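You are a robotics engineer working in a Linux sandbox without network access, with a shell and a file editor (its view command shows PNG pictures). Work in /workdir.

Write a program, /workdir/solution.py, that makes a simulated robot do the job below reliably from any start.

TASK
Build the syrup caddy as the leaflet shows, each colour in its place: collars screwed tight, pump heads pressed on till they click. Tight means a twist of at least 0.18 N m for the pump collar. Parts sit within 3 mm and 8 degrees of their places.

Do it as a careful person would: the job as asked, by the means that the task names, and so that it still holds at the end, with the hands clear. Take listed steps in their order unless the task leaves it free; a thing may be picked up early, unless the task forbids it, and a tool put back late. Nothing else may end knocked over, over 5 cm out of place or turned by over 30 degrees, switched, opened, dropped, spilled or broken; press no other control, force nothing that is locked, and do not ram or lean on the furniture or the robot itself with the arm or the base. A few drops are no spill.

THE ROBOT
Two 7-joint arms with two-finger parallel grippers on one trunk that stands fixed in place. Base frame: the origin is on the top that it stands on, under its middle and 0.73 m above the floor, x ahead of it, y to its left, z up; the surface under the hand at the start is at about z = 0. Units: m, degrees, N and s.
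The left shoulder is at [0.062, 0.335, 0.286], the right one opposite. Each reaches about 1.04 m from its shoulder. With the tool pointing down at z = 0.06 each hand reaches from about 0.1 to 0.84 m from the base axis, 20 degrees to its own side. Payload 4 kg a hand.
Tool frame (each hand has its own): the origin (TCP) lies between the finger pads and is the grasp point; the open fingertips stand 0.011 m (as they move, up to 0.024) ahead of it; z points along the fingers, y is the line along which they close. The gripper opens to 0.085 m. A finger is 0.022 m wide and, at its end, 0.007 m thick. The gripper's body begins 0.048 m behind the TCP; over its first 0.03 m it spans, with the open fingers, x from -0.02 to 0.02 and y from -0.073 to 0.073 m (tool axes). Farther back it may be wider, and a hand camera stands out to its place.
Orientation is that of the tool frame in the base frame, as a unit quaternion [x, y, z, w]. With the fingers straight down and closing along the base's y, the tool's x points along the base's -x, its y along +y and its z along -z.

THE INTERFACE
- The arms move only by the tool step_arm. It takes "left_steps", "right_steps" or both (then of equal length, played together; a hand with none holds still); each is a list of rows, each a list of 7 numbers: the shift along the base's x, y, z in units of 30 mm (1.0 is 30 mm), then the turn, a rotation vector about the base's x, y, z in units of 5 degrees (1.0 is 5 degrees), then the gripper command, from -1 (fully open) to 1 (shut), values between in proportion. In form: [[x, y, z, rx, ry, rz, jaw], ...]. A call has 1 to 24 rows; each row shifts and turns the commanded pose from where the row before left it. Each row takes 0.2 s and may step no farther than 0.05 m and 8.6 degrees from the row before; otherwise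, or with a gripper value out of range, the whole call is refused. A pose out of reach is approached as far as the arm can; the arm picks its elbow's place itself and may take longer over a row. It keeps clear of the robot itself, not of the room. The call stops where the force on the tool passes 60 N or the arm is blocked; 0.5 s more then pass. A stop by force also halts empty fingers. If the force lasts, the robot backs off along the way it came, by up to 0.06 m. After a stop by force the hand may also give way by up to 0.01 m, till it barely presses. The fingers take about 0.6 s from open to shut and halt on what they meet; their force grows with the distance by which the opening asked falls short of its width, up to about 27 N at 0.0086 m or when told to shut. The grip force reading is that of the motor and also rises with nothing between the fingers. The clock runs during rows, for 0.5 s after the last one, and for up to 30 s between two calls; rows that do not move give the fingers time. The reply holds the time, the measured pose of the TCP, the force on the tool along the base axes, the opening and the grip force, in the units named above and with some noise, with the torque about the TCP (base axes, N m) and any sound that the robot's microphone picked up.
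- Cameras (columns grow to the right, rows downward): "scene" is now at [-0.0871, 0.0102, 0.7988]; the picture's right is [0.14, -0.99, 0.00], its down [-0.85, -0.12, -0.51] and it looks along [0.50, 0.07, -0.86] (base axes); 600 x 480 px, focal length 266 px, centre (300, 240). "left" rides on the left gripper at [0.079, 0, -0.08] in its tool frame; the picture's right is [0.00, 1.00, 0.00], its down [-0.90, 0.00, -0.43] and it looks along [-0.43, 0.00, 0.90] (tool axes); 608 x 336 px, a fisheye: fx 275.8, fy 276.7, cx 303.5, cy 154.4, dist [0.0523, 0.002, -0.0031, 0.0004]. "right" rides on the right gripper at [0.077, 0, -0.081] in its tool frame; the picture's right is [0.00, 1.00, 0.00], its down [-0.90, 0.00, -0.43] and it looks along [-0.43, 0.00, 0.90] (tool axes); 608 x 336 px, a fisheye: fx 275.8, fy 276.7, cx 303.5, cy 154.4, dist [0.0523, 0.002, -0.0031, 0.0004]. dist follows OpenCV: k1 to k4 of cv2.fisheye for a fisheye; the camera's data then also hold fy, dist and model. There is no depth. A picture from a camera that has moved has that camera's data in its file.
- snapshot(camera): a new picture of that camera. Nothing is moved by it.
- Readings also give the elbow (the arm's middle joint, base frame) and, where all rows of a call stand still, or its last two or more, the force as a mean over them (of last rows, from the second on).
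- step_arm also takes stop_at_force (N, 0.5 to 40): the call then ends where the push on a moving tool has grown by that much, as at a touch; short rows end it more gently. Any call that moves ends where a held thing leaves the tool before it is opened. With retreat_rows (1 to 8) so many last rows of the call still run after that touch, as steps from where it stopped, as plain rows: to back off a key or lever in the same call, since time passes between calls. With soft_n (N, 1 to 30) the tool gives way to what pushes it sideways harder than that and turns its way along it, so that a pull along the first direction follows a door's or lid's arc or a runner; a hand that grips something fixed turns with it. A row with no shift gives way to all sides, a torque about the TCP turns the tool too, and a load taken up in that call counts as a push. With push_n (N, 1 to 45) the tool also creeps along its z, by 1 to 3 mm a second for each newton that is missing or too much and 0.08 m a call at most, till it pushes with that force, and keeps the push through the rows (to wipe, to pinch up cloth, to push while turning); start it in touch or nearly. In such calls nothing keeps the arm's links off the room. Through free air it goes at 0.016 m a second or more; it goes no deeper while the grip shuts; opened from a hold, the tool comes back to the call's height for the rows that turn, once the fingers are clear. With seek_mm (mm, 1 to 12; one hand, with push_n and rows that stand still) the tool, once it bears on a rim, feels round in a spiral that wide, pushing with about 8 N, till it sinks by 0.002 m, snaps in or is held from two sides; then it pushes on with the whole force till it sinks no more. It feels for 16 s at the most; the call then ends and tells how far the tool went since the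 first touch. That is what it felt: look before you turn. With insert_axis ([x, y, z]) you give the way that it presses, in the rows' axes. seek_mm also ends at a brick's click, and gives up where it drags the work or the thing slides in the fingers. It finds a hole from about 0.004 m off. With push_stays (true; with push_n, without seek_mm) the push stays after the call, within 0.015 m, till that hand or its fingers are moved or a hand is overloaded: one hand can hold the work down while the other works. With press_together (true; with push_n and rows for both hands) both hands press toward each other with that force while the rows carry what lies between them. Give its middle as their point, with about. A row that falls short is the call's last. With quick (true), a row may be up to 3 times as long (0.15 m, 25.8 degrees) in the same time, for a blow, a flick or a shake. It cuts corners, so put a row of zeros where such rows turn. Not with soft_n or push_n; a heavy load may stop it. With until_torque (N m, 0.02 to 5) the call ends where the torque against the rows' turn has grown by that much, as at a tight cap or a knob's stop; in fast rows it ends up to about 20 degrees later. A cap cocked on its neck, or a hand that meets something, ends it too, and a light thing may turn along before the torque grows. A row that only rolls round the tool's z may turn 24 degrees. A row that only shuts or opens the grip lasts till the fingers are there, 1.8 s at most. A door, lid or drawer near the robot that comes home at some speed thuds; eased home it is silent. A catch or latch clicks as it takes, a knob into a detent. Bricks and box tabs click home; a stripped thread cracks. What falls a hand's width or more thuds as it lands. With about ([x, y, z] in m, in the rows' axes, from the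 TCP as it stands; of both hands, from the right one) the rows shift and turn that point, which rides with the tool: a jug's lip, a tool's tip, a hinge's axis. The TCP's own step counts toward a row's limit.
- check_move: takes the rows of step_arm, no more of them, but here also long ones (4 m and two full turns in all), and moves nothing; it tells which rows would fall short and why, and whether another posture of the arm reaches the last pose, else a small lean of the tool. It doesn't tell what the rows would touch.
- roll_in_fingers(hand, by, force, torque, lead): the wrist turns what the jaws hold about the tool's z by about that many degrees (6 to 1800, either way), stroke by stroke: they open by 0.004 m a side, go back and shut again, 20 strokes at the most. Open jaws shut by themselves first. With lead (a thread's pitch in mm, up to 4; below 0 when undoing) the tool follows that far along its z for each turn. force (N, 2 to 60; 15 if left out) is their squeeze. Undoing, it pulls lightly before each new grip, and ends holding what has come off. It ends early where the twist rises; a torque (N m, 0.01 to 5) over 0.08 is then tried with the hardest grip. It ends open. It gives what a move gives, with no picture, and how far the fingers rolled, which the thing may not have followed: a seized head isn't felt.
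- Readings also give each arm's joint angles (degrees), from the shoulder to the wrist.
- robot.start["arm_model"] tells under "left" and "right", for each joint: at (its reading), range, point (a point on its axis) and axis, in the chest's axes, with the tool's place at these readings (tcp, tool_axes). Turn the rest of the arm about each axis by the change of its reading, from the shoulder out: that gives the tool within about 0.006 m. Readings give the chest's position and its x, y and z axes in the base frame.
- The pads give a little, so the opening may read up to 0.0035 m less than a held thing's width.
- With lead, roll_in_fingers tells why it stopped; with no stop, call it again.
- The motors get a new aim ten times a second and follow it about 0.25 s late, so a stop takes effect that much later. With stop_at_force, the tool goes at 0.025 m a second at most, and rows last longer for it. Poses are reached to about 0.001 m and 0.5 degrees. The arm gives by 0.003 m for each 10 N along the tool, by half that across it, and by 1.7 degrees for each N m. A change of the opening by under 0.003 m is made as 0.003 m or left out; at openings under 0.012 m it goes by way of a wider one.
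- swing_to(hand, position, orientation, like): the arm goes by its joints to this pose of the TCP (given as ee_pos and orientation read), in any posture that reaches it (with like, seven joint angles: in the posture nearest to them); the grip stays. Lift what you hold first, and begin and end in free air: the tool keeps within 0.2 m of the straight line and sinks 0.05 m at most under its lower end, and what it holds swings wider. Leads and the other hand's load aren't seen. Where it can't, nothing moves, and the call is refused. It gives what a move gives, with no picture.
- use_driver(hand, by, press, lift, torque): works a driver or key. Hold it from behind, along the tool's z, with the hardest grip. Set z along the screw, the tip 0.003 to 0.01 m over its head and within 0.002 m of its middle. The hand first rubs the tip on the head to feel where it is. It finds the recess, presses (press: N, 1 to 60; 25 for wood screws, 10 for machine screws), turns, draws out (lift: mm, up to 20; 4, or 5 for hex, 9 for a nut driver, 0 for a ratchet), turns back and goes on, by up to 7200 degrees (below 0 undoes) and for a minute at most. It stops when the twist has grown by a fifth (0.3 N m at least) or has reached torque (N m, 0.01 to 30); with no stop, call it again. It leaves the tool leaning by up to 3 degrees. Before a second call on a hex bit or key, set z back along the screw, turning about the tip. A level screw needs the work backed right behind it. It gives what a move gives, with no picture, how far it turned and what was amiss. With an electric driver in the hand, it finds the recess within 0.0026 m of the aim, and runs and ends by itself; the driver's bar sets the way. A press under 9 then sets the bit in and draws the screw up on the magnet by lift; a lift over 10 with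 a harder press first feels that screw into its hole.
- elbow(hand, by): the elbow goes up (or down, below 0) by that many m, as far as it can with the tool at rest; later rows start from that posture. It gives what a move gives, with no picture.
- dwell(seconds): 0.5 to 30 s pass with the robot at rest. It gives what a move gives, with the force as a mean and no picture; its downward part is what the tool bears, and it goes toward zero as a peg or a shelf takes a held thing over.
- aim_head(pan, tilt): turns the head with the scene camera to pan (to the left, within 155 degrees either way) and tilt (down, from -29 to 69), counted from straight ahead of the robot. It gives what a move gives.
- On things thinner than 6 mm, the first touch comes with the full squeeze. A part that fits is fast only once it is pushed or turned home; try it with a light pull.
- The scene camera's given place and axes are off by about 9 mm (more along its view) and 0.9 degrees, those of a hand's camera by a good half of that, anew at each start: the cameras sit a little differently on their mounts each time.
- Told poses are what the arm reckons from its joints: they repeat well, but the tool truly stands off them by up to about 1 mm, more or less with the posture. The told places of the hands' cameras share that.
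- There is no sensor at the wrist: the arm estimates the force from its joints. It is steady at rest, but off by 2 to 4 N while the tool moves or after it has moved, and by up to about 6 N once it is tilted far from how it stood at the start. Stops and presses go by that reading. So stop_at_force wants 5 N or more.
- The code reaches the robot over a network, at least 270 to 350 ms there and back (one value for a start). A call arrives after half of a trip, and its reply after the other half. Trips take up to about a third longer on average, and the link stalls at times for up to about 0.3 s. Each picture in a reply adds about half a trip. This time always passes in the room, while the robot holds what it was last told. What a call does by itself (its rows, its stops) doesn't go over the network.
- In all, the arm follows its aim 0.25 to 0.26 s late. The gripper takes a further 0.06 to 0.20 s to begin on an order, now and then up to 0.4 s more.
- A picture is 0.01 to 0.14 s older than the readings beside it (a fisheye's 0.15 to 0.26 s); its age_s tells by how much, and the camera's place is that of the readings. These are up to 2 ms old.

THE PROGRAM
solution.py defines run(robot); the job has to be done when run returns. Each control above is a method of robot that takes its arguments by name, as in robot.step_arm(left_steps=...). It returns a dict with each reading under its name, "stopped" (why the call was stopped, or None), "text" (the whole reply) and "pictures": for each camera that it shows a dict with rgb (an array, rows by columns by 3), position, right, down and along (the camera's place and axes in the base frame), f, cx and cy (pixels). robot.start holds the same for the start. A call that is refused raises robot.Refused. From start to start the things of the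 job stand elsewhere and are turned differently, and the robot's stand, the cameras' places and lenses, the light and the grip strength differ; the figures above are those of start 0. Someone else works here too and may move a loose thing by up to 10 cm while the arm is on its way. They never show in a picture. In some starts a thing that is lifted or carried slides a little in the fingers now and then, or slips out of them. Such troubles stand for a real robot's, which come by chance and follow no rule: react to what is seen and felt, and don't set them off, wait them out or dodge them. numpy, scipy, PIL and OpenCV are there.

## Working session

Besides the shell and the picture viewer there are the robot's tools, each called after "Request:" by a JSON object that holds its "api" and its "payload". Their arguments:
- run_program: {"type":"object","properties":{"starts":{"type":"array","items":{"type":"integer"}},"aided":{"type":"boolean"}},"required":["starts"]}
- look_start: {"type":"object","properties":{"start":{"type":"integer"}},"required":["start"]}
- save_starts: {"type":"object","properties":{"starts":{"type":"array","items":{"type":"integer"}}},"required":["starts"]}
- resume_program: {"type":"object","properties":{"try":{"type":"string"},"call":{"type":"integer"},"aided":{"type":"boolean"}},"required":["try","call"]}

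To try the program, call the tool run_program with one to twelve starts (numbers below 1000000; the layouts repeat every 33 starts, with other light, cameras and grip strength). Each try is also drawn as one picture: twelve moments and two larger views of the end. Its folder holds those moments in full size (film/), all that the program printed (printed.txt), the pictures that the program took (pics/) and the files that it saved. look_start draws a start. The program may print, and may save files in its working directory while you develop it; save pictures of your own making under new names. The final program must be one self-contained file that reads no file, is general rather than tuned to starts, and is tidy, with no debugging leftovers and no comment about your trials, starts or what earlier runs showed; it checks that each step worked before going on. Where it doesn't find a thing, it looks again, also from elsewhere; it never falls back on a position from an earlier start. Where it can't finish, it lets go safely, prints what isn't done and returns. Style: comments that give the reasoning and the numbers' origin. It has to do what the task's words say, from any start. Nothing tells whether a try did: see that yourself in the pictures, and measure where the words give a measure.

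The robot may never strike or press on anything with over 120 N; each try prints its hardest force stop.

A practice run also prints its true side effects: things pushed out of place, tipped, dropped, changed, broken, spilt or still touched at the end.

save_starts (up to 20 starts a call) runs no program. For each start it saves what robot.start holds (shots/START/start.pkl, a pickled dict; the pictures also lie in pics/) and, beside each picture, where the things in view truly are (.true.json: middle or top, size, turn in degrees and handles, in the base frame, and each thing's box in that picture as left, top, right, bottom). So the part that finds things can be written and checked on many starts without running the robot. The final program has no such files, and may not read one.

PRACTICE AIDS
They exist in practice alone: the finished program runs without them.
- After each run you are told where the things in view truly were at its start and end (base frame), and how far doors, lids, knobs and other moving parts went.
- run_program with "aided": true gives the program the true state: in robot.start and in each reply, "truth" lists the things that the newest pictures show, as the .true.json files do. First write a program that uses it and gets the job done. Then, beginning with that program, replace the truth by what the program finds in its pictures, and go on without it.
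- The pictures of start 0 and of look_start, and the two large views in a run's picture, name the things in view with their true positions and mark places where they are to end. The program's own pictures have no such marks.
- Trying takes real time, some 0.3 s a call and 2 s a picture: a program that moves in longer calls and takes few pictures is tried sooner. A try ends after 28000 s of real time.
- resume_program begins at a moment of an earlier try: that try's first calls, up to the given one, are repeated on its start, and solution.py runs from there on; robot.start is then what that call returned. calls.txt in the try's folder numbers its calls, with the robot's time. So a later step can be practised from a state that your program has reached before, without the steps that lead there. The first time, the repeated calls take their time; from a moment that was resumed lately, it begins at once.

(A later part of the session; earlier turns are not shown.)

Request:
{"api": "run_program", "payload": {"starts": [242,243,244,245,246,247,248,249,250,251,252,253]}}

```text
start 242: the program ran to its end; ended at 1503 s after 503 calls; force stops 0; side effects: none; picture: runs/046_start242/film.png
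truly, at the start (base frame, m): syrup caddy middle [0.324, 0.039, 0.023], turned -92.0 degrees; lime pump bottle middle [0.206, 0.496, 0.026], turned 145.0 degrees; syrup pump middle [0.254, -0.165, 0.078], turned -90.0 degrees; lime name plate middle [0.34, -0.284, 0.027], turned -90.0 degrees; mango pump bottle middle [0.508, 0.448, 0.026], turned 22.0 degrees; syrup pump middle [0.34, -0.165, 0.078], turned -90.0 degrees; mango name plate middle [0.426, -0.284, 0.027], turned -90.0 degrees; syrup pump middle [0.426, -0.165, 0.078], turned -90.0 degrees; ginger name plate middle [0.254, -0.284, 0.027], turned -90.0 degrees; pump collar middle [0.264, 0.23, 0.015], turned 120.0 degrees; pump head middle [0.423, -0.032, 0.012], turned -156.0 degrees; pump collar middle [0.347, 0.24, 0.016], turned 69.0 degrees; pump head middle [0.192, -0.108, 0.012], turned 171.0 degrees; pump collar middle [0.426, 0.151, 0.011], turned -26.0 degrees; pump head middle [0.339, -0.222, 0.021], turned -90.0 degrees; caddy leaflet middle [0.584, 0.054, 0.133], turned -90.0 degrees
truly, at the end (base frame, m): syrup caddy middle [0.324, 0.039, 0.023], turned -92.0 degrees; lime pump bottle middle [0.344, 0.127, 0.066], turned -2.0 degrees; syrup pump middle [0.341, 0.038, 0.092], turned -109.0 degrees; lime name plate middle [0.286, 0.129, 0.031], turned 88.0 degrees; mango pump bottle middle [0.341, 0.038, 0.066], turned -2.0 degrees; syrup pump middle [0.338, -0.05, 0.092], turned -92.0 degrees; mango name plate middle [0.284, 0.041, 0.031], turned 88.0 degrees; ginger pump bottle middle [0.338, -0.05, 0.066], turned 178.0 degrees; syrup pump middle [0.343, 0.127, 0.092], turned -29.0 degrees; ginger name plate middle [0.281, -0.048, 0.031], turned 88.0 degrees; pump collar middle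 [0.341, 0.038, 0.116], turned 116.0 degrees; pump head middle [0.33, 0.128, 0.162], turned -92.0 degrees; pump collar middle [0.338, -0.05, 0.116], turned 88.0 degrees; pump head middle [0.328, 0.038, 0.162], turned -92.0 degrees; pump collar middle [0.344, 0.127, 0.116], turned -39.0 degrees; pump head middle [0.325, -0.049, 0.162], turned -92.0 degrees
The caddy is built.

start 243: the program ran to its end; ended at 1419 s after 478 calls; force stops 0; side effects: none; picture: runs/046_start243/film.png
truly, at the start (base frame, m): syrup caddy middle [0.395, -0.012, 0.023], turned -88.0 degrees; lime pump bottle middle [0.198, 0.342, 0.053], turned -57.0 degrees; syrup pump middle [0.304, -0.215, 0.078], turned -90.0 degrees; lime name plate middle [0.39, -0.334, 0.027], turned -90.0 degrees; mango pump bottle middle [0.484, 0.323, 0.062], turned -36.0 degrees; syrup pump middle [0.39, -0.215, 0.078], turned -90.0 degrees; mango name plate middle [0.476, -0.334, 0.027], turned -90.0 degrees; ginger pump bottle middle [0.417, 0.206, 0.062], turned 0.0 degrees; syrup pump middle [0.476, -0.215, 0.078], turned -90.0 degrees; ginger name plate middle [0.304, -0.334, 0.027], turned -90.0 degrees; pump collar middle [0.202, 0.148, 0.011], turned 124.0 degrees; pump head middle [0.343, -0.408, 0.012], turned 47.0 degrees; pump collar middle [0.501, 0.182, 0.017], turned 138.0 degrees; pump head middle [0.196, -0.321, 0.012], turned -15.0 degrees; pump collar middle [0.615, 0.345, 0.011], turned -117.0 degrees; pump head middle [0.389, -0.272, 0.021], turned -90.0 degrees
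truly, at the end (base frame, m): syrup caddy middle [0.395, -0.012, 0.023], turned -88.0 degrees; lime pump bottle middle [0.409, 0.077, 0.066], turned -88.0 degrees; syrup pump middle [0.414, -0.099, 0.092], turned -59.0 degrees; lime name plate middle [0.352, 0.075, 0.031], turned 92.0 degrees; mango pump bottle middle [0.412, -0.011, 0.066], turned 2.0 degrees; mango name plate middle [0.355, -0.013, 0.031], turned 92.0 degrees; ginger pump bottle middle [0.414, -0.099, 0.066], turned 2.0 degrees; syrup pump middle [0.408, 0.077, 0.092], turned -42.0 degrees; ginger name plate middle [0.358, -0.1, 0.031], turned 92.0 degrees; pump collar middle [0.412, -0.011, 0.116], turned 66.0 degrees; pump head middle [0.395, 0.076, 0.162], turned -87.0 degrees; pump collar middle [0.414, -0.099, 0.116], turned 18.0 degrees; pump head middle [0.399, -0.011, 0.162], turned -90.0 degrees; pump collar middle [0.409, 0.077, 0.116], turned -144.0 degrees; pump head middle [0.401, -0.099, 0.162], turned -87.0 degrees
The caddy is built.

start 244: the program ran to its end; ended at 1536 s after 528 calls; force stops 0; side effects: none; picture: runs/046_start244/film.png
truly, at the start (base frame, m): syrup caddy middle [0.373, -0.044, 0.023], turned -89.0 degrees; lime pump bottle middle [0.554, 0.211, 0.053], turned 96.0 degrees; syrup pump middle [0.312, -0.255, 0.078], turned -92.0 degrees; lime name plate middle [0.395, -0.377, 0.027], turned -92.0 degrees; mango pump bottle middle [0.467, 0.39, 0.053], turned -90.0 degrees; syrup pump middle [0.398, -0.258, 0.078], turned -92.0 degrees; mango name plate middle [0.481, -0.379, 0.027], turned -92.0 degrees; ginger pump bottle middle [0.592, 0.285, 0.026], turned -105.0 degrees; syrup pump middle [0.484, -0.26, 0.078],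 turned -92.0 degrees; ginger name plate middle [0.309, -0.374, 0.027], turned -92.0 degrees; pump collar middle [0.249, -0.006, 0.011], turned 58.0 degrees; pump head middle [0.188, -0.371, 0.012], turned -109.0 degrees; pump collar middle [0.373, 0.405, 0.011], turned -99.0 degrees; pump head middle [0.44, -0.409, 0.021], turned -29.0 degrees; pump collar middle [0.491, 0.059, 0.011], turned 125.0 degrees; pump head middle [0.396, -0.315, 0.021], turned -92.0 degrees
truly, at the end (base frame, m): syrup caddy middle [0.373, -0.044, 0.023], turned -89.0 degrees; lime pump bottle middle [0.388, 0.044, 0.066], turned 91.0 degrees; syrup pump middle [0.389, -0.045, 0.092], turned -86.0 degrees; lime name plate middle [0.331, 0.043, 0.031], turned 91.0 degrees; mango pump bottle middle [0.389, -0.044, 0.066], turned -89.0 degrees; syrup pump middle [0.388, 0.044, 0.092], turned -76.0 degrees; mango name plate middle [0.333, -0.045, 0.031], turned 91.0 degrees; ginger pump bottle middle [0.39, -0.132, 0.066], turned -89.0 degrees; syrup pump middle [0.391, -0.131, 0.092], turned -56.0 degrees; ginger name plate middle [0.333, -0.132, 0.031], turned 91.0 degrees; pump collar middle [0.39, -0.132, 0.116], turned 122.0 degrees; pump head middle [0.375, 0.043, 0.162], turned -89.0 degrees; pump collar middle [0.389, -0.044, 0.116], turned -143.0 degrees; pump head middle [0.376, -0.045, 0.162], turned -90.0 degrees; pump collar middle [0.388, 0.044, 0.116], turned 105.0 degrees; pump head middle [0.378, -0.131, 0.162], turned -90.0 degrees
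Trying again: no way was found to get the ginger bottle to its place.
The caddy is built.

start 245: the program ran to its end; ended at 1424 s after 476 calls; force stops 0; side effects: none; picture: runs/046_start245/film.png
truly, at the start (base frame, m): syrup caddy middle [0.374, -0.012, 0.023], turned -92.0 degrees; lime pump bottle middle [0.259, 0.44, 0.053], turned 149.0 degrees; syrup pump middle [0.304, -0.215, 0.078], turned -90.0 degrees; lime name plate middle [0.39, -0.334, 0.027], turned -90.0 degrees; mango pump bottle middle [0.159, 0.35, 0.053], turned -75.0 degrees; syrup pump middle [0.39, -0.215, 0.078], turned -90.0 degrees; mango name plate middle [0.476, -0.334, 0.027], turned -90.0 degrees; ginger pump bottle middle [0.441, 0.354, 0.062], turned 94.0 degrees; syrup pump middle [0.476, -0.215, 0.078], turned -90.0 degrees; ginger name plate middle [0.304, -0.334, 0.027], turned -90.0 degrees; pump collar middle [0.256, -0.108, 0.011], turned 23.0 degrees; pump head middle [0.598, -0.25, 0.012], turned 148.0 degrees; pump collar middle [0.301, 0.349, 0.02], turned 116.0 degrees; pump head middle [0.458, -0.423, 0.012], turned -91.0 degrees; pump collar middle [0.386, 0.172, 0.015], turned -54.0 degrees; pump head middle [0.389, -0.272, 0.021], turned -90.0 degrees
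truly, at the end (base frame, m): syrup caddy middle [0.374, -0.012, 0.023], turned -92.0 degrees; lime pump bottle middle [0.394, 0.075, 0.066], turned 88.0 degrees; syrup pump middle [0.387, -0.101, 0.092], turned -65.0 degrees; lime name plate middle [0.338, 0.077, 0.031], turned 88.0 degrees; mango pump bottle middle [0.391, -0.013, 0.066], turned 178.0 degrees; syrup pump middle [0.394, 0.076, 0.092], turned -48.0 degrees; mango name plate middle [0.334, -0.011, 0.031], turned 87.0 degrees; ginger pump bottle middle [0.387, -0.101, 0.066], turned -2.0 degrees; syrup pump middle [0.391, -0.012, 0.092], turned -47.0 degrees; ginger name plate middle [0.331, -0.099, 0.031], turned 87.0 degrees; pump collar middle [0.387, -0.101, 0.116], turned 3.0 degrees; pump head middle [0.381, 0.076, 0.162], turned -91.0 degrees; pump collar middle [0.394, 0.075, 0.116], turned 116.0 degrees; pump head middle [0.378, -0.012, 0.162], turned -93.0 degrees; pump collar middle [0.391, -0.013, 0.116], turned -106.0 degrees; pump head middle [0.374, -0.101, 0.162], turned -91.0 degrees
The caddy is built.

start 246: the program ran to its end; ended at 1711 s after 599 calls; force stops 0; side effects: none; picture: runs/046_start246/film.png
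truly, at the start (base frame, m): syrup caddy middle [0.331, -0.04, 0.023], turned -87.0 degrees; lime pump bottle middle [0.381, 0.25, 0.062], turned 93.0 degrees; syrup pump middle [0.254, -0.265, 0.078], turned -90.0 degrees; lime name plate middle [0.34, -0.384, 0.027], turned -90.0 degrees; mango pump bottle middle [0.463, 0.38, 0.026], turned -116.0 degrees; syrup pump middle [0.34, -0.265, 0.078], turned -90.0 degrees; mango name plate middle [0.426, -0.384, 0.027], turned -90.0 degrees; ginger pump bottle middle [0.24, 0.384, 0.053], turned -143.0 degrees; syrup pump middle [0.426, -0.265, 0.078], turned -90.0 degrees; ginger name plate middle [0.254, -0.384, 0.027], turned -90.0 degrees; pump collar middle [0.153, 0.165, 0.011], turned 148.0 degrees; pump head middle [0.44, -0.159, 0.012], turned -13.0 degrees; pump collar middle [0.44, -0.091, 0.011], turned -72.0 degrees; pump head middle [0.587, -0.406, 0.012], turned 144.0 degrees; pump collar middle [0.432, 0.091, 0.011], turned -174.0 degrees; pump head middle [0.339, -0.322, 0.021], turned -90.0 degrees
truly, at the end (base frame, m): syrup caddy middle [0.33, -0.042, 0.023], turned -86.0 degrees; lime pump bottle middle [0.341, 0.048, 0.066], turned 94.0 degrees; syrup pump middle [0.353, -0.129, 0.092], turned -117.0 degrees; lime name plate middle [0.285, 0.043, 0.031], turned 94.0 degrees; mango pump bottle middle [0.347, -0.041, 0.066], turned 94.0 degrees; syrup pump middle [0.347, -0.041, 0.092], turned -86.0 degrees; mango name plate middle [0.29, -0.045, 0.031], turned 94.0 degrees; ginger pump bottle middle [0.353, -0.128, 0.066], turned -86.0 degrees; syrup pump middle [0.341, 0.048, 0.092], turned -89.0 degrees; ginger name plate middle [0.189, -0.162, 0.018], turned -60.0 degrees; pump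 collar middle [0.341, 0.048, 0.116], turned 62.0 degrees; pump head middle [0.328, 0.048, 0.162], turned -87.0 degrees; pump collar middle [0.353, -0.128, 0.116], turned -67.0 degrees; pump head middle [0.334, -0.042, 0.162], turned -85.0 degrees; pump collar middle [0.347, -0.041, 0.116], turned -160.0 degrees; pump head middle [0.34, -0.13, 0.162], turned -85.0 degrees
Trying again: the ginger plate slipped out of the fingers.
Trying again: no way was found to get the ginger plate to its place.
Trying again: no way was found to get the ginger plate to its place.
While freeing the hand: no way was found to get the ginger plate to its place.
Trying again: no way was found to get the ginger plate to its place.
Trying again: no way was found to get the ginger plate to its place.
Trying again: no way was found to get the ginger plate to its place.
Trying again: no way was found to get the ginger plate to its place.
While freeing the hand: no way was found to get the ginger plate to its place.
Trying again: no way was found to get the ginger plate to its place.
Trying again: no way was found to get the ginger plate to its place.
While freeing the hand: no way was found to get the ginger plate to its place.
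Trying again: no way was found to get the ginger plate to its place.
Stopped: the ginger plate couldn't be built in. Not done: plate (ginger)
While freeing the hand: no way was found to get the ginger plate to its place.

start 247: the program ran to its end; ended at 1393 s after 471 calls; force stops 0; side effects: none; picture: runs/046_start247/film.png
truly, at the start (base frame, m): syrup caddy middle [0.403, 0.002, 0.023], turned -100.0 degrees; lime pump bottle middle [0.275, 0.312, 0.062], turned 79.0 degrees; syrup pump middle [0.282, -0.22, 0.078], turned -90.0 degrees; lime name plate middle [0.368, -0.339, 0.027], turned -90.0 degrees; mango pump bottle middle [0.328, 0.44, 0.053], turned -43.0 degrees; syrup pump middle [0.368, -0.22, 0.078], turned -90.0 degrees; mango name plate middle [0.454, -0.339, 0.027], turned -90.0 degrees; ginger pump bottle middle [0.435, 0.434, 0.053], turned -83.0 degrees; syrup pump middle [0.454, -0.22, 0.078], turned -90.0 degrees; ginger name plate middle [0.282, -0.339, 0.027], turned -90.0 degrees; pump collar middle [0.223, -0.016, 0.011], turned -32.0 degrees; pump head middle [0.557, -0.359, 0.012], turned 142.0 degrees; pump collar middle [0.458, 0.196, 0.02], turned 168.0 degrees; pump head middle [0.39, -0.417, 0.012], turned -92.0 degrees; pump collar middle [0.621, 0.274, 0.011], turned 17.0 degrees; pump head middle [0.367, -0.277, 0.021], turned -90.0 degrees
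truly, at the end (base frame, m): syrup caddy middle [0.403, 0.002, 0.023], turned -100.0 degrees; lime pump bottle middle [0.435, 0.086, 0.066], turned 80.0 degrees; syrup pump middle [0.405, -0.087, 0.092], turned -41.0 degrees; lime name plate middle [0.38, 0.096, 0.031], turned 80.0 degrees; mango pump bottle middle [0.419, -0.001, 0.066], turned -100.0 degrees; syrup pump middle [0.419, -0.001, 0.092], turned -90.0 degrees; mango name plate middle [0.364, 0.009, 0.031], turned 80.0 degrees; ginger pump bottle middle [0.404, -0.087, 0.066], turned -100.0 degrees; syrup pump middle [0.435, 0.085, 0.092], turned -97.0 degrees; ginger name plate middle [0.349, -0.077, 0.031], turned 80.0 degrees; pump collar middle [0.404, -0.087, 0.116], turned -95.0 degrees; pump head middle [0.422, 0.088, 0.162], turned -100.0 degrees; pump collar middle [0.419, -0.001, 0.116], turned 171.0 degrees; pump head middle [0.406, 0.001, 0.162], turned -101.0 degrees; pump collar middle [0.435, 0.086, 0.116], turned 12.0 degrees; pump head middle [0.392, -0.085, 0.162], turned -100.0 degrees
Trying again: the white pump slipped out of the fingers.
The caddy is built.

start 248: the program ran to its end; ended at 1313 s after 458 calls; force stops 0; side effects: none; picture: runs/046_start248/film.png
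truly, at the start (base frame, m): syrup caddy middle [0.401, 0.034, 0.023], turned -90.0 degrees; lime pump bottle middle [0.613, 0.333, 0.053], turned 139.0 degrees; syrup pump middle [0.304, -0.165, 0.078], turned -90.0 degrees; lime name plate middle [0.39, -0.284, 0.027], turned -90.0 degrees; mango pump bottle middle [0.287, 0.456, 0.062], turned 110.0 degrees; syrup pump middle [0.39, -0.165, 0.078], turned -90.0 degrees; mango name plate middle [0.476, -0.284, 0.027], turned -90.0 degrees; ginger pump bottle middle [0.391, 0.442, 0.062], turned 2.0 degrees; syrup pump middle [0.476, -0.165, 0.078], turned -90.0 degrees; ginger name plate middle [0.304, -0.284, 0.027], turned -90.0 degrees; pump collar middle [0.28, 0.066, 0.011], turned -81.0 degrees; pump head middle [0.475, -0.38, 0.012], turned -125.0 degrees; pump collar middle [0.455, 0.317, 0.02], turned -119.0 degrees; pump head middle [0.577, -0.24, 0.012], turned -160.0 degrees; pump collar middle [0.169, 0.336, 0.011], turned 60.0 degrees; pump head middle [0.389, -0.222, 0.021], turned -90.0 degrees
truly, at the end (base frame, m): syrup caddy middle [0.401, 0.034, 0.023], turned -90.0 degrees; lime pump bottle middle [0.416, 0.122, 0.066], turned 90.0 degrees; syrup pump middle [0.418, -0.054, 0.092], turned -51.0 degrees; mango pump bottle middle [0.417, 0.034, 0.066], turned 0.0 degrees; syrup pump middle [0.417, 0.034, 0.092], turned -90.0 degrees; mango name plate middle [0.361, 0.034, 0.031], turned 90.0 degrees; ginger pump bottle middle [0.417, -0.054, 0.066], turned -90.0 degrees; syrup pump middle [0.417, 0.123, 0.092], turned -43.0 degrees; pump collar middle [0.417, -0.054, 0.116], turned -97.0 degrees; pump head middle [0.404, 0.123, 0.162], turned -90.0 degrees; pump collar middle [0.417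, 0.035, 0.116], turned 143.0 degrees; pump head middle [0.404, 0.034, 0.162], turned -88.0 degrees; pump collar middle [0.416, 0.122, 0.116], turned 3.0 degrees; pump head middle [0.405, -0.054, 0.162], turned -89.0 degrees
The caddy is built.

start 249: the program ran to its end; ended at 1464 s after 491 calls; force stops 0; side effects: none; picture: runs/046_start249/film.png
truly, at the start (base frame, m): syrup caddy middle [0.396, 0.029, 0.023], turned -88.0 degrees; lime pump bottle middle [0.53, 0.427, 0.053], turned -122.0 degrees; syrup pump middle [0.266, -0.231, 0.078], turned -82.0 degrees; lime name plate middle [0.368, -0.337, 0.027], turned -82.0 degrees; mango pump bottle middle [0.552, 0.31, 0.053], turned 179.0 degrees; syrup pump middle [0.351, -0.219, 0.078], turned -82.0 degrees; mango name plate middle [0.453, -0.324, 0.027], turned -82.0 degrees; ginger pump bottle middle [0.433, 0.266, 0.062], turned 19.0 degrees; syrup pump middle [0.436, -0.206, 0.078], turned -82.0 degrees; ginger name plate middle [0.283, -0.349, 0.027], turned -82.0 degrees; pump collar middle [0.256, 0.06, 0.011], turned 116.0 degrees; pump head middle [0.482, -0.278, 0.021], turned 2.0 degrees; pump collar middle [0.389, 0.413, 0.016], turned -117.0 degrees; pump head middle [0.621, -0.265, 0.012], turned 73.0 degrees; pump collar middle [0.44, 0.347, 0.02], turned -72.0 degrees; pump head middle [0.358, -0.275, 0.021], turned -82.0 degrees
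truly, at the end (base frame, m): syrup caddy middle [0.397, 0.029, 0.023], turned -89.0 degrees; lime pump bottle middle [0.411, 0.117, 0.066], turned -89.0 degrees; syrup pump middle [0.415, -0.059, 0.092], turned -94.0 degrees; lime name plate middle [0.354, 0.116, 0.031], turned 91.0 degrees; mango pump bottle middle [0.413, 0.03, 0.066], turned 91.0 degrees; syrup pump middle [0.414, 0.029, 0.092], turned -27.0 degrees; mango name plate middle [0.358, 0.028, 0.031], turned 91.0 degrees; ginger pump bottle middle [0.415, -0.059, 0.066], turned 1.0 degrees; syrup pump middle [0.41, 0.117, 0.092], turned -84.0 degrees; ginger name plate middle [0.359, -0.06, 0.031], turned 91.0 degrees; pump collar middle [0.413, 0.03, 0.116], turned 73.0 degrees; pump head middle [0.397, 0.117, 0.162], turned -89.0 degrees; pump collar middle [0.411, 0.117, 0.116], turned -146.0 degrees; pump head middle [0.401, 0.029, 0.162], turned -87.0 degrees; pump collar middle [0.415, -0.059, 0.116], turned -166.0 degrees; pump head middle [0.402, -0.06, 0.162], turned -88.0 degrees
Trying again: the lime plate doesn't seem to sit right.
The caddy is built.

start 250: the program ran to its end; ended at 1329 s after 440 calls; force stops 0; side effects: none; picture: runs/046_start250/film.png
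truly, at the start (base frame, m): syrup caddy middle [0.38, 0.0, 0.023], turned -90.0 degrees; lime pump bottle middle [0.183, 0.32, 0.053], turned -98.0 degrees; syrup pump middle [0.304, -0.215, 0.078], turned -90.0 degrees; lime name plate middle [0.39, -0.334, 0.027], turned -90.0 degrees; mango pump bottle middle [0.44, 0.324, 0.062], turned -113.0 degrees; syrup pump middle [0.39, -0.215, 0.078], turned -90.0 degrees; mango name plate middle [0.476, -0.334, 0.027], turned -90.0 degrees; ginger pump bottle middle [0.361, 0.224, 0.062], turned -54.0 degrees; syrup pump middle [0.476, -0.215, 0.078], turned -90.0 degrees; ginger name plate middle [0.304, -0.334, 0.027], turned -90.0 degrees; pump collar middle [0.182, -0.027, 0.011], turned 40.0 degrees; pump head middle [0.485, -0.098, 0.012], turned -66.0 degrees; pump collar middle [0.298, 0.439, 0.011], turned 122.0 degrees; pump head middle [0.2, -0.197, 0.012], turned -98.0 degrees; pump collar middle [0.485, 0.19, 0.02], turned -91.0 degrees; pump head middle [0.389, -0.272, 0.021], turned -90.0 degrees
truly, at the end (base frame, m): syrup caddy middle [0.38, 0.0, 0.023], turned -90.0 degrees; lime pump bottle middle [0.397, 0.088, 0.066], turned -90.0 degrees; syrup pump middle [0.396, -0.088, 0.092], turned -96.0 degrees; lime name plate middle [0.34, 0.088, 0.031], turned 90.0 degrees; mango pump bottle middle [0.396, 0.0, 0.066], turned -90.0 degrees; syrup pump middle [0.396, 0.088, 0.092], turned -27.0 degrees; mango name plate middle [0.34, 0.0, 0.031], turned 90.0 degrees; ginger pump bottle middle [0.397, -0.088, 0.066], turned -90.0 degrees; syrup pump middle [0.396, 0.0, 0.092], turned -91.0 degrees; ginger name plate middle [0.34, -0.088, 0.031], turned 89.0 degrees; pump collar middle [0.397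, -0.088, 0.116], turned -51.0 degrees; pump head middle [0.383, 0.088, 0.162], turned -89.0 degrees; pump collar middle [0.397, 0.088, 0.116], turned 109.0 degrees; pump head middle [0.383, 0.0, 0.162], turned -91.0 degrees; pump collar middle [0.396, 0.0, 0.116], turned -106.0 degrees; pump head middle [0.383, -0.088, 0.162], turned -90.0 degrees
The caddy is built.

start 251: the program ran to its end; ended at 1362 s after 444 calls; force stops 0; side effects: none; picture: runs/046_start251/film.png
truly, at the start (base frame, m): syrup caddy middle [0.392, 0.04, 0.023], turned -89.0 degrees; lime pump bottle middle [0.659, 0.328, 0.053], turned 133.0 degrees; syrup pump middle [0.3, -0.161, 0.078], turned -91.0 degrees; lime name plate middle [0.384, -0.281, 0.027], turned -91.0 degrees; mango pump bottle middle [0.188, 0.389, 0.053], turned -100.0 degrees; syrup pump middle [0.386, -0.162, 0.078], turned -91.0 degrees; mango name plate middle [0.47, -0.283, 0.027], turned -91.0 degrees; ginger pump bottle middle [0.595, 0.452, 0.053], turned 51.0 degrees; syrup pump middle [0.472, -0.164, 0.078], turned -91.0 degrees; ginger name plate middle [0.298, -0.28, 0.027], turned -91.0 degrees; pump collar middle [0.273, 0.116, 0.011], turned 107.0 degrees; pump head middle [0.497, -0.07, 0.012], turned 82.0 degrees; pump collar middle [0.46, 0.27, 0.02], turned 19.0 degrees; pump head middle [0.579, -0.249, 0.012], turned 20.0 degrees; pump collar middle [0.503, 0.192, 0.011], turned 60.0 degrees; pump head middle [0.384, -0.219, 0.021], turned -91.0 degrees
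truly, at the end (base frame, m): syrup caddy middle [0.392, 0.04, 0.023], turned -89.0 degrees; lime pump bottle middle [0.408, 0.128, 0.066], turned 91.0 degrees; syrup pump middle [0.409, -0.048, 0.092], turned -85.0 degrees; lime name plate middle [0.352, 0.128, 0.031], turned 90.0 degrees; mango pump bottle middle [0.409, 0.041, 0.066], turned 91.0 degrees; syrup pump middle [0.408, 0.041, 0.092], turned -75.0 degrees; mango name plate middle [0.353, 0.04, 0.031], turned 90.0 degrees; ginger pump bottle middle [0.41, -0.048, 0.066], turned 1.0 degrees; syrup pump middle [0.408, 0.128, 0.092], turned -79.0 degrees; ginger name plate middle [0.353, -0.048, 0.031], turned -89.0 degrees; pump collar middle [0.41, -0.048, 0.116], turned 48.0 degrees; pump head middle [0.395, 0.127, 0.162], turned -88.0 degrees; pump collar middle [0.409, 0.041, 0.116], turned 4.0 degrees; pump head middle [0.395, 0.04, 0.162], turned -90.0 degrees; pump collar middle [0.408, 0.128, 0.116], turned 63.0 degrees; pump head middle [0.396, -0.049, 0.162], turned -89.0 degrees
The caddy is built.

start 252: the program ran to its end; ended at 1409 s after 458 calls; force stops 0; side effects: none; picture: runs/046_start252/film.png
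truly, at the start (base frame, m): syrup caddy middle [0.37, 0.019, 0.023], turned -90.0 degrees; lime pump bottle middle [0.477, 0.267, 0.062], turned 63.0 degrees; syrup pump middle [0.304, -0.215, 0.078], turned -90.0 degrees; lime name plate middle [0.39, -0.334, 0.027], turned -90.0 degrees; mango pump bottle middle [0.302, 0.306, 0.062], turned -103.0 degrees; syrup pump middle [0.39, -0.215, 0.078], turned -90.0 degrees; mango name plate middle [0.476, -0.334, 0.027], turned -90.0 degrees; ginger pump bottle middle [0.416, 0.43, 0.053], turned -120.0 degrees; syrup pump middle [0.476, -0.215, 0.078], turned -90.0 degrees; ginger name plate middle [0.304, -0.334, 0.027], turned -90.0 degrees; pump collar middle [0.188, 0.093, 0.011], turned 168.0 degrees; pump head middle [0.494, -0.103, 0.012], turned -165.0 degrees; pump collar middle [0.168, 0.297, 0.011], turned 156.0 degrees; pump head middle [0.223, -0.158, 0.012], turned -87.0 degrees; pump collar middle [0.48, 0.1, 0.011], turned -90.0 degrees; pump head middle [0.389, -0.272, 0.021], turned -90.0 degrees
truly, at the end (base frame, m): syrup caddy middle [0.37, 0.019, 0.023], turned -90.0 degrees; lime pump bottle middle [0.387, 0.107, 0.066], turned -1.0 degrees; syrup pump middle [0.386, -0.069, 0.092], turned -91.0 degrees; lime name plate middle [0.331, 0.107, 0.031], turned 90.0 degrees; mango pump bottle middle [0.387, 0.019, 0.066], turned -90.0 degrees; syrup pump middle [0.387, 0.019, 0.092], turned -88.0 degrees; mango name plate middle [0.33, 0.019, 0.031], turned 90.0 degrees; ginger pump bottle middle [0.386, -0.069, 0.066], turned 180.0 degrees; syrup pump middle [0.387, 0.107, 0.092], turned -11.0 degrees; ginger name plate middle [0.33, -0.069, 0.031], turned 90.0 degrees; pump collar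 middle [0.387, 0.107, 0.116], turned -161.0 degrees; pump head middle [0.374, 0.107, 0.162], turned -91.0 degrees; pump collar middle [0.386, -0.069, 0.116], turned -21.0 degrees; pump head middle [0.374, 0.019, 0.162], turned -90.0 degrees; pump collar middle [0.387, 0.019, 0.116], turned 48.0 degrees; pump head middle [0.373, -0.068, 0.162], turned -91.0 degrees
Trying again: the mango head slipped out of the fingers.
The caddy is built.

start 253: the program ran to its end; ended at 1512 s after 507 calls; force stops 0; side effects: none; picture: runs/046_start253/film.png
truly, at the start (base frame, m): syrup caddy middle [0.392, 0.005, 0.023], turned -75.0 degrees; lime pump bottle middle [0.485, 0.248, 0.062], turned -121.0 degrees; syrup pump middle [0.304, -0.215, 0.078], turned -90.0 degrees; lime name plate middle [0.39, -0.334, 0.027], turned -90.0 degrees; mango pump bottle middle [0.653, 0.314, 0.053], turned 156.0 degrees; syrup pump middle [0.39, -0.215, 0.078], turned -90.0 degrees; mango name plate middle [0.476, -0.334, 0.027], turned -90.0 degrees; ginger pump bottle middle [0.391, 0.228, 0.062], turned 17.0 degrees; syrup pump middle [0.476, -0.215, 0.078], turned -90.0 degrees; ginger name plate middle [0.304, -0.334, 0.027], turned -90.0 degrees; pump collar middle [0.246, 0.091, 0.011], turned -165.0 degrees; pump head middle [0.212, -0.407, 0.012], turned 118.0 degrees; pump collar middle [0.183, 0.384, 0.011], turned -57.0 degrees; pump head middle [0.168, -0.175, 0.012], turned -80.0 degrees; pump collar middle [0.323, 0.421, 0.016], turned 165.0 degrees; pump head middle [0.389, -0.272, 0.021], turned -90.0 degrees
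truly, at the end (base frame, m): syrup caddy middle [0.39, 0.003, 0.023], turned -74.0 degrees; lime pump bottle middle [0.382, 0.091, 0.066], turned -164.0 degrees; syrup pump middle [0.43, -0.077, 0.092], turned -77.0 degrees; lime name plate middle [0.328, 0.076, 0.031], turned 105.0 degrees; mango pump bottle middle [0.406, 0.007, 0.066], turned -164.0 degrees; syrup pump middle [0.406, 0.007, 0.092], turned -88.0 degrees; mango name plate middle [0.352, -0.008, 0.031], turned 106.0 degrees; ginger pump bottle middle [0.43, -0.077, 0.066], turned 16.0 degrees; ginger name plate middle [0.376, -0.093, 0.031], turned 106.0 degrees; pump collar middle [0.43, -0.077, 0.116], turned -160.0 degrees; pump head middle [0.369, 0.088, 0.162], turned -75.0 degrees; pump collar middle [0.382, 0.091, 0.116], turned -95.0 degrees; pump head middle [0.393, 0.003, 0.162], turned -74.0 degrees; pump collar middle [0.406, 0.007, 0.116], turned 107.0 degrees; pump head middle [0.418, -0.081, 0.162], turned -74.0 degrees
Trying again: the lime plate slipped out of the fingers.
Trying again: no way was found to get the lime plate to its place.
The caddy is built.
```

```bash
cd /workdir; grep -h ROOM runs/046_*/log.txt | awk '{k=$5; g=$NF; if(!(k in m)||g<m[k])m[k]=g; n[k]++; if($6=="inf")i[k]++} END{for(k in m)print k,n[k],"min gap",m[k],"inf",i[k]+0}'; grep -n "slipped" runs/046_start246/log.txt | head -3; cat dev/L; W=190 sh dev/L 046_start246 1150 1720 'step_arm\|swing_to\|CK' | head -120
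```

```text
plate 41 min gap 3.4 inf 0
pump 36 min gap 6.2 inf 0
head 39 min gap 8.2 inf 0
bottle 38 min gap 11.2 inf 0
collar 36 min gap 1.9 inf 0
734:1211.7   125 ! insert (right [283.8 46.0 12.6|t0.1 y-86.5] False) the ginger plate slipped out of the fingers
735:1211.7   125 ! set_down (right [283.8 46.0 12.6|t0.1 y-86.5]) the ginger plate slipped out of the fingers
736:1211.7   125 ! build_in (ginger plate) the ginger plate slipped out of the fingers
#!/bin/sh
# L run from to [grep -v pattern]
awk -v a=$2 -v b=$3 '$1>=a && $1<=b' /workdir/runs/$1/log.txt | grep -Ev "${4:-ZZZ}" | sed -E "s/\{'(left|right)_steps': /{/; s/'stop_at_force'/sf/; s/ q \[[^]]*\]//; s/stopped in row ([0-9]+) \((left|right) hand\): the force on the tool changed by as much as asked.*/TOUCH\1/; s/^ *([0-9]+)\.[0-9] +[0-9]+ +/\1 /; s/step_arm/st/; s/swing_to/sw/; s/ \{\}//" | cut -c1-${W:-200}
1150 385 st r {5, sf: 6} [347.5 -38.7 188.8|t179.5 y6.0] F [-0.7, 3.1, -0.1] w 0.0282 stopped in row 3 (right hand): the force on the tool changed by as much as was asked; the commanded pose
1150 = lower (right [345.5 -39.1 150.7|t0.1 y-176.6] 0.01 6) -> None high 7.5
1167 386 st r {2, 'push_n': 20, 'seek_mm': 4, 'insert_axis': [0, 0, -1]} [344.6 -34.9 187.5|t179.8 y6.0] F [0.3, 0.9, 5.8] w 0.0282 
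1167 = feel_in (20 4) -> right joints allow a turn about the tool's z of: [200.0, -280.0] | the right tool went since the first touch: [-0.0032, 0.0028, -0.0009] 
1169 387 st r {1} [345.0 -35.1 187.4|t179.7 y6.0] F [-0.1, 1.6, -0.5] w 0.0419 
1171 388 st r {4} [343.4 -34.2 233.5|t179.8 y6.0] F [2.5, 1.7, -0.9] w 0.0419 
1171 fit metal caddy v92 [329.2 -39.6 -0.3|t0.1 y-86.6] -> [328.5 -39.5 -0.3|t0.1 y-86.6] share 0.66
1171 fit black collar v92 [344.4 -38.5 105.7|t0.1 y-86.6] -> [344.1 -39.4 105.7|t0.0 y-86.6] share 0.50
1171 fit white stem v92 [344.2 -39.5 22.7|t0.1 y-86.6] -> [344.6 -39.3 22.7|t0.1 y-86.6] share 0.15
1171 = measure_seat (mango head v92) -> [344.0 -39.4 150.7|t0.1 y-176.6] caddy [328.5 -39.5 -0.3|t0.1 y-86.6]
1171 fit mango head v92 [344.9 -39.0 150.7|t0.1 y-176.6] -> [342.7 -40.3 151.7|t0.5 y-176.0] share 0.71
1171 = check (mango head v92) -> None [342.7 -40.3 151.7|t0.5 y-176.0]
1171 > press_head (right mango head)
1173 390 st r {1} [343.6 -34.1 233.5|t179.5 y5.8] F [2.4, 3.0, -1.3] w 0.0 
1174 391 st r {3, sf: 12} [342.2 -40.3 218.7|t179.4 y4.2] F [0.9, 4.0, -2.4] w 0.0 
1179 392 st r {18, sf: 34} [343.4 -39.0 197.1|t179.0 y4.1] F [-3.0, -2.1, 25.9] w 0.0  ('heard', 'snap')
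1180 393 st r {4} [341.5 -41.7 236.6|t179.6 y4.1] F [0.0, 2.9, -2.3] w 0.0 
1181 394 st r {1} [342.5 -41.0 249.0|t179.7 y4.1] F [-0.6, 1.5, -2.3] w 0.0 
1181 fit metal caddy v93 [328.5 -39.5 -0.3|t0.1 y-86.6] -> [329.1 -39.4 -0.3|t0.1 y-86.5] share 0.68
1181 fit black collar v93 [345.0 -38.4 105.7|t0.1 y-86.5] -> [344.8 -38.8 105.7|t0.0 y-86.5] share 0.47
1181 fit white stem v93 [345.0 -38.9 22.7|t0.1 y-86.5] -> [345.1 -38.9 22.7|t0.1 y-86.5] share 0.04
1181 = measure_seat (mango head v93) -> [344.8 -38.8 150.7|t0.1 y-176.5] caddy [329.1 -39.4 -0.3|t0.1 y-86.5]
1181 fit mango head v93 [343.3 -40.1 151.7|t0.5 y-175.9] -> [345.8 -39.7 151.0|t0.1 y-176.1] share 0.61
1181 = check (mango head v93) -> None [345.8 -39.7 151.0|t0.1 y-176.1]
1181 CK 12 call 395
1181 > build_in (ginger plate)
1181 = is_stuck (ginger plate) -> False 
1181 = is_stuck (ginger plate) -> False 
1181 = in_the_way (ginger plate ()) -> None 
1181 = to_pick (ginger plate) -> (right G(0, 25, 90)) 
1185 396 st r {1} [342.6 -40.9 248.6|t179.7 y4.1] F [-0.5, 1.6, -2.3] w 0.0608 
1188 397 sw r [279.6 -384.8 220.5|t155.0 y-2.9] F [1.6, 2.4, -3.5] w 0.0608 
1194 399 st r {22, sf: 12} [279.7 -384.5 93.0|t154.8 y-2.9] F [0.2, 2.9, -0.7] w 0.0608 
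1194 = confirm (ginger plate v95) -> True [250.7 -383.4 8.7|t0.1 y89.5]
1196 401 st r {1} [278.2 -383.6 92.9|t154.9 y-0.3] F [-0.7, 1.6, -2.9] w 0.0608 
1200 402 st r {13, sf: 9} [255.9 -383.2 47.3|t154.8 y-0.5] F [-1.1, 3.1, -2.2] w 0.0608 
1202 403 st r {1} [256.2 -383.1 47.5|t154.9 y-0.3] F [-1.3, 2.9, -1.9] w 0.0461 
1204 404 st r {10} [255.5 -383.4 239.5|t154.8 y-0.3] F [-0.7, 1.1, -2.1] w 0.0461 
1204 fit ginger plate v96 [250.0 -383.3 200.7|t0.2 y89.6] -> [249.9 -383.6 200.9|t0.1 y89.9] share 0.88
1204 search ginger plate v96 [250.0 -383.3 200.7|t0.2 y89.6] -> [249.9 -383.6 200.8|t0.3 y89.8] share 0.88
1204 = measure_held (right) -> v96 [249.9 -383.6 200.9|t0.1 y89.9] inhand [11.4 0.2 37.3|t154.7 y-90.2]
1204 = to_go_on (right) -> (stage [283.8 46.0 12.6|t0.1 y-86.5]) 
1204 > set_down (right [283.8 46.0 12.6|t0.1 y-86.5])
1204 > insert (right [283.8 46.0 12.6|t0.1 y-86.5] False)
1211 406 st r {1} [330.8 -295.8 243.1|t161.3 y75.5] F [0.7, 1.7, 0.4] w 0.0  ('heard', 'thud')
1211 407 sw r [330.8 -295.8 243.1|t161.3 y75.5] F [0.7, 1.7, 0.4] w 0.0 
1211 ! insert (right [283.8 46.0 12.6|t0.1 y-86.5] False) the ginger plate slipped out of the fingers
1211 ! set_down (right [283.8 46.0 12.6|t0.1 y-86.5]) the ginger plate slipped out of the fingers
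1211 ! build_in (ginger plate) the ginger plate slipped out of the fingers
1211 PRINT Trying again: the ginger plate slipped out of the fingers.
1211 CK 13 call 407
1211 > build_in (ginger plate)
1211 > find (ginger plate)
1211 > look_at ([ 0.3308 -0.2987  0.0186])
1214 408 sw r [304.9 -253.6 225.1|t165.0 y119.9] F [0.5, 3.1, -2.3] w 0.0 
1218 410 sw r [425.5 -218.8 225.3|t150.0 y40.3] F [-1.1, 4.0, 0.1] w 0.0 
1223 412 sw r [269.0 -405.4 225.1|t150.2 y-120.1] F [-1.1, 1.7, -1.8] w 0.0 
1223 = recognise (ginger plate True [ 0.3308 -0.2987  0.0186]) -> 0.7565 [334.6 -290.8 11.8|t89.9 y-16.7]
1223 = to_pick (ginger plate) -> (left G(2, 270, 90)) 
1223 = is_stuck (ginger plate) -> False 
1223 = to_pick (ginger plate) -> (left G(2, 270, 90)) 
1223 = is_stuck (ginger plate) -> False 
1223 = in_the_way (ginger plate ()) -> None 
1223 = to_pick (ginger plate) -> (left G(2, 270, 90)) 
1228 414 st l {1} [350.0 309.9 660.4|t145.2 y0.3] F [0.9, -1.2, 2.3] w 0.0605 
1232 415 sw r [349.1 -309.9 660.1|t144.9 y-0.2] F [1.3, 3.8, -1.8] w 0.0 
1235 416 sw l [478.7 162.8 543.4|t164.2 y-28.6] F [0.2, -0.3, 1.2] w 0.0605 
1237 417 sw l [498.1 -13.0 356.1|t176.0 y-55.1] F [1.6, 0.3, -0.2] w 0.0605 
1240 418 sw l [332.0 -300.4 219.0|t179.9 y-106.5] F [1.1, -0.6, 0.1] w 0.0605 
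1246 420 st l {23, sf: 12} [332.7 -299.9 86.2|t180.0 y-107.0] F [0.0, -1.0, 1.8] w 0.0605 
1246 fit ginger plate v101 [334.6 -290.8 11.8|t89.9 y-16.7] -> [336.5 -290.9 10.8|t89.3 y-16.3] share 0.87
1246 fit ginger plate v101 [336.3 -291.1 11.5|t89.5 y-16.3] -> [336.4 -291.0 11.4|t89.4 y-16.2] share 0.83
1246 = confirm (ginger plate v101) -> True [336.4 -291.0 11.4|t89.4 y-16.2]
1250 422 st l {1} [333.0 -299.9 84.1|t179.1 y-106.3] F [1.1, -1.0, 0.6] w 0.0605 
1253 423 st l {13, sf: 9} [334.2 -300.0 33.7|t179.1 y-106.3] F [1.1, -1.2, 2.1] w 0.0605 
1254 424 st l {1} [334.2 -300.0 33.9|t179.5 y-106.1] F [0.6, -1.4, 1.2] w 0.0531 
1257 425 st l {7, sf: 5} [333.9 -301.1 29.3|t179.5 y-106.1] F [0.7, 0.3, 4.1] w 0.0531 
1259 426 st l {1} [333.6 -301.9 30.8|t179.2 y-106.1] F [0.8, -1.8, 4.9] w 0.0461 
1262 427 st l {10} [333.8 -300.9 220.2|t179.4 y-106.1] F [1.0, -0.8, 0.0] w 0.0461 
1262 fit ginger plate v102 [336.9 -290.1 200.8|t89.4 y-16.1] -> [337.1 -290.1 200.4|t88.8 y-16.8] share 0.46
1262 search ginger plate v102 [336.9 -290.1 200.8|t89.4 y-16.1] -> [337.7 -289.1 198.7|t89.2 y-17.5] share 0.54
1262 = measure_held (left) -> v102 [337.1 -290.1 200.4|t88.8 y-16.8] inhand [-11.5 -0.2 19.7|t90.6 y-89.3]
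1262 = to_go_on (left) -> (pass G(1, 0, 0)) 
1262 > hand_over (left G(1, 0, 0))
1269 429 sw l [359.2 -61.1 381.6|t130.2 y-128.3] F [-1.7, -1.8, -0.3] w 0.0461 
1269 fit ginger plate v103 [360.1 -69.5 360.4|t42.2 y-26.2] -> [359.7 -70.4 360.6|t41.4 y-26.4] share 0.55
1269 search ginger plate v103 [360.1 -69.5 360.4|t42.2 y-26.2] -> [359.9 -70.5 360.0|t47.3 y-26.1] share 0.60
1269 = measure_held (left) -> v103 [359.7 -70.4 360.6|t41.4 y-26.4] inhand [-10.8 -0.3 20.3|t91.4 y-89.1]
1271 431 st r {1} [349.4 -310.1 659.8|t145.0 y-0.1] F [1.5, 3.2, -2.3] w 0.0179 
1279 432 sw r [309.1 -129.2 449.0|t138.6 y153.6] F [1.8, 0.9, -2.5] w 0.0179 
1284 433 st r {19, sf: 9} [342.0 -91.7 391.0|t138.6 y153.5] F [1.1, 1.6, -1.1] w 0.0179 
1285 434 st r {1, sf: 9} [342.0 -92.0 392.8|t138.6 y153.6] F [0.2, 1.6, -1.2] w 0.0179 
1286 435 st r {1} [341.8 -92.2 392.6|t138.4 y153.6] F [-1.4, 0.2, -1.6] w 0.0038 
1288 436 st l {1} [359.2 -61.1 381.9|t130.3 y-128.5] F [-2.1, -1.2, 0.2] w 0.0602 
1290 437 st l {4} [369.5 -24.6 413.1|t130.3 y-128.5] F [-2.3, -0.9, 0.2] w 0.0602 
1291 438 st l {1} [374.9 -6.6 429.5|t130.3 y-128.5] F [-3.2, -1.3, 0.7] w 0.0602 
1293 439 sw l [383.0 57.0 467.3|t143.4 y-98.5] F [-2.1, -1.9, -0.7] w 0.0602 
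1296 440 sw l [390.2 133.1 517.7|t153.3 y-69.9] F [-1.3, -1.6, 1.0] w 0.0602 
1298 441 sw l [383.9 219.3 584.1|t153.8 y-37.9] F [0.0, -1.7, 1.1] w 0.0602 
1301 442 sw l [350.1 309.7 659.5|t145.0 y0.0] F [2.1, -2.4, 1.3] w 0.0602 
1301 fit ginger plate v104 [359.7 -70.4 360.6|t41.4 y-26.4] -> [359.7 -70.1 360.7|t41.4 y-27.7] share 0.48
1301 search ginger plate v104 [359.7 -70.4 360.6|t41.4 y-26.4] -> [363.8 -68.6 358.0|t42.3 y-29.1] share 0.61
1301 = measure_held (right) -> v104 [359.7 -70.1 360.7|t41.4 y-27.7] inhand [0.2 -0.2 42.8|t179.9 y-178.3]
1301 ! to_go_on (right) no way was found to get the ginger plate to its place
1301 ! build_in (ginger plate) no way was found to get the ginger plate to its place
1301 PRINT Trying again: no way was found to get the ginger plate to its place.
1301 > build_in (ginger plate)
1301 ! to_go_on (right) no way was found to get the ginger plate to its place
1301 ! build_in (ginger plate) no way was found to get the ginger plate to its place
1301 PRINT Trying again: no way was found to get the ginger plate to its place.
1301 > get_rid (right)
1301 fit ginger plate v105 [359.7 -70.1 360.7|t41.4 y-27.7] -> [359.7 -70.1 360.7|t41.4 y-27.9] share 0.51
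1301 search ginger plate v105 [359.7 -70.1 360.7|t41.4 y-27.7] -> [363.2 -68.7 357.9|t42.7 y-29.3] share 0.62
1301 = measure_held (right) -> v105 [359.7 -70.1 360.7|t41.4 y-27.9] inhand [0.1 -0.2 42.9|t180.0 y-178.1]
1301 ! to_go_on (right) no way was found to get the ginger plate to its place
1301 PRINT While freeing the hand: no way was found to get the ginger plate to its place.
1311 445 sw r [189.8 0.0 226.5|t150.0 y119.9] F [0.0, 3.5, -0.2] w 0.0038 
1318 446 st r {24, sf: 12} [190.3 -0.0 82.5|t149.8 y120.3] F [-0.7, 3.0, 0.1] w 0.0038 
1319 447 st r {2, sf: 12} [189.9 -0.2 70.7|t149.8 y120.2] F [0.1, 2.6, -1.8] w 0.0038 
1322 448 st r {20, sf: 7} [189.6 -0.1 48.2|t149.8 y120.2] F [-0.4, 3.3, 0.4] w 0.0038 stopped in row 12 (right hand): the force on the tool changed by as much as was asked; the commanded pos
```

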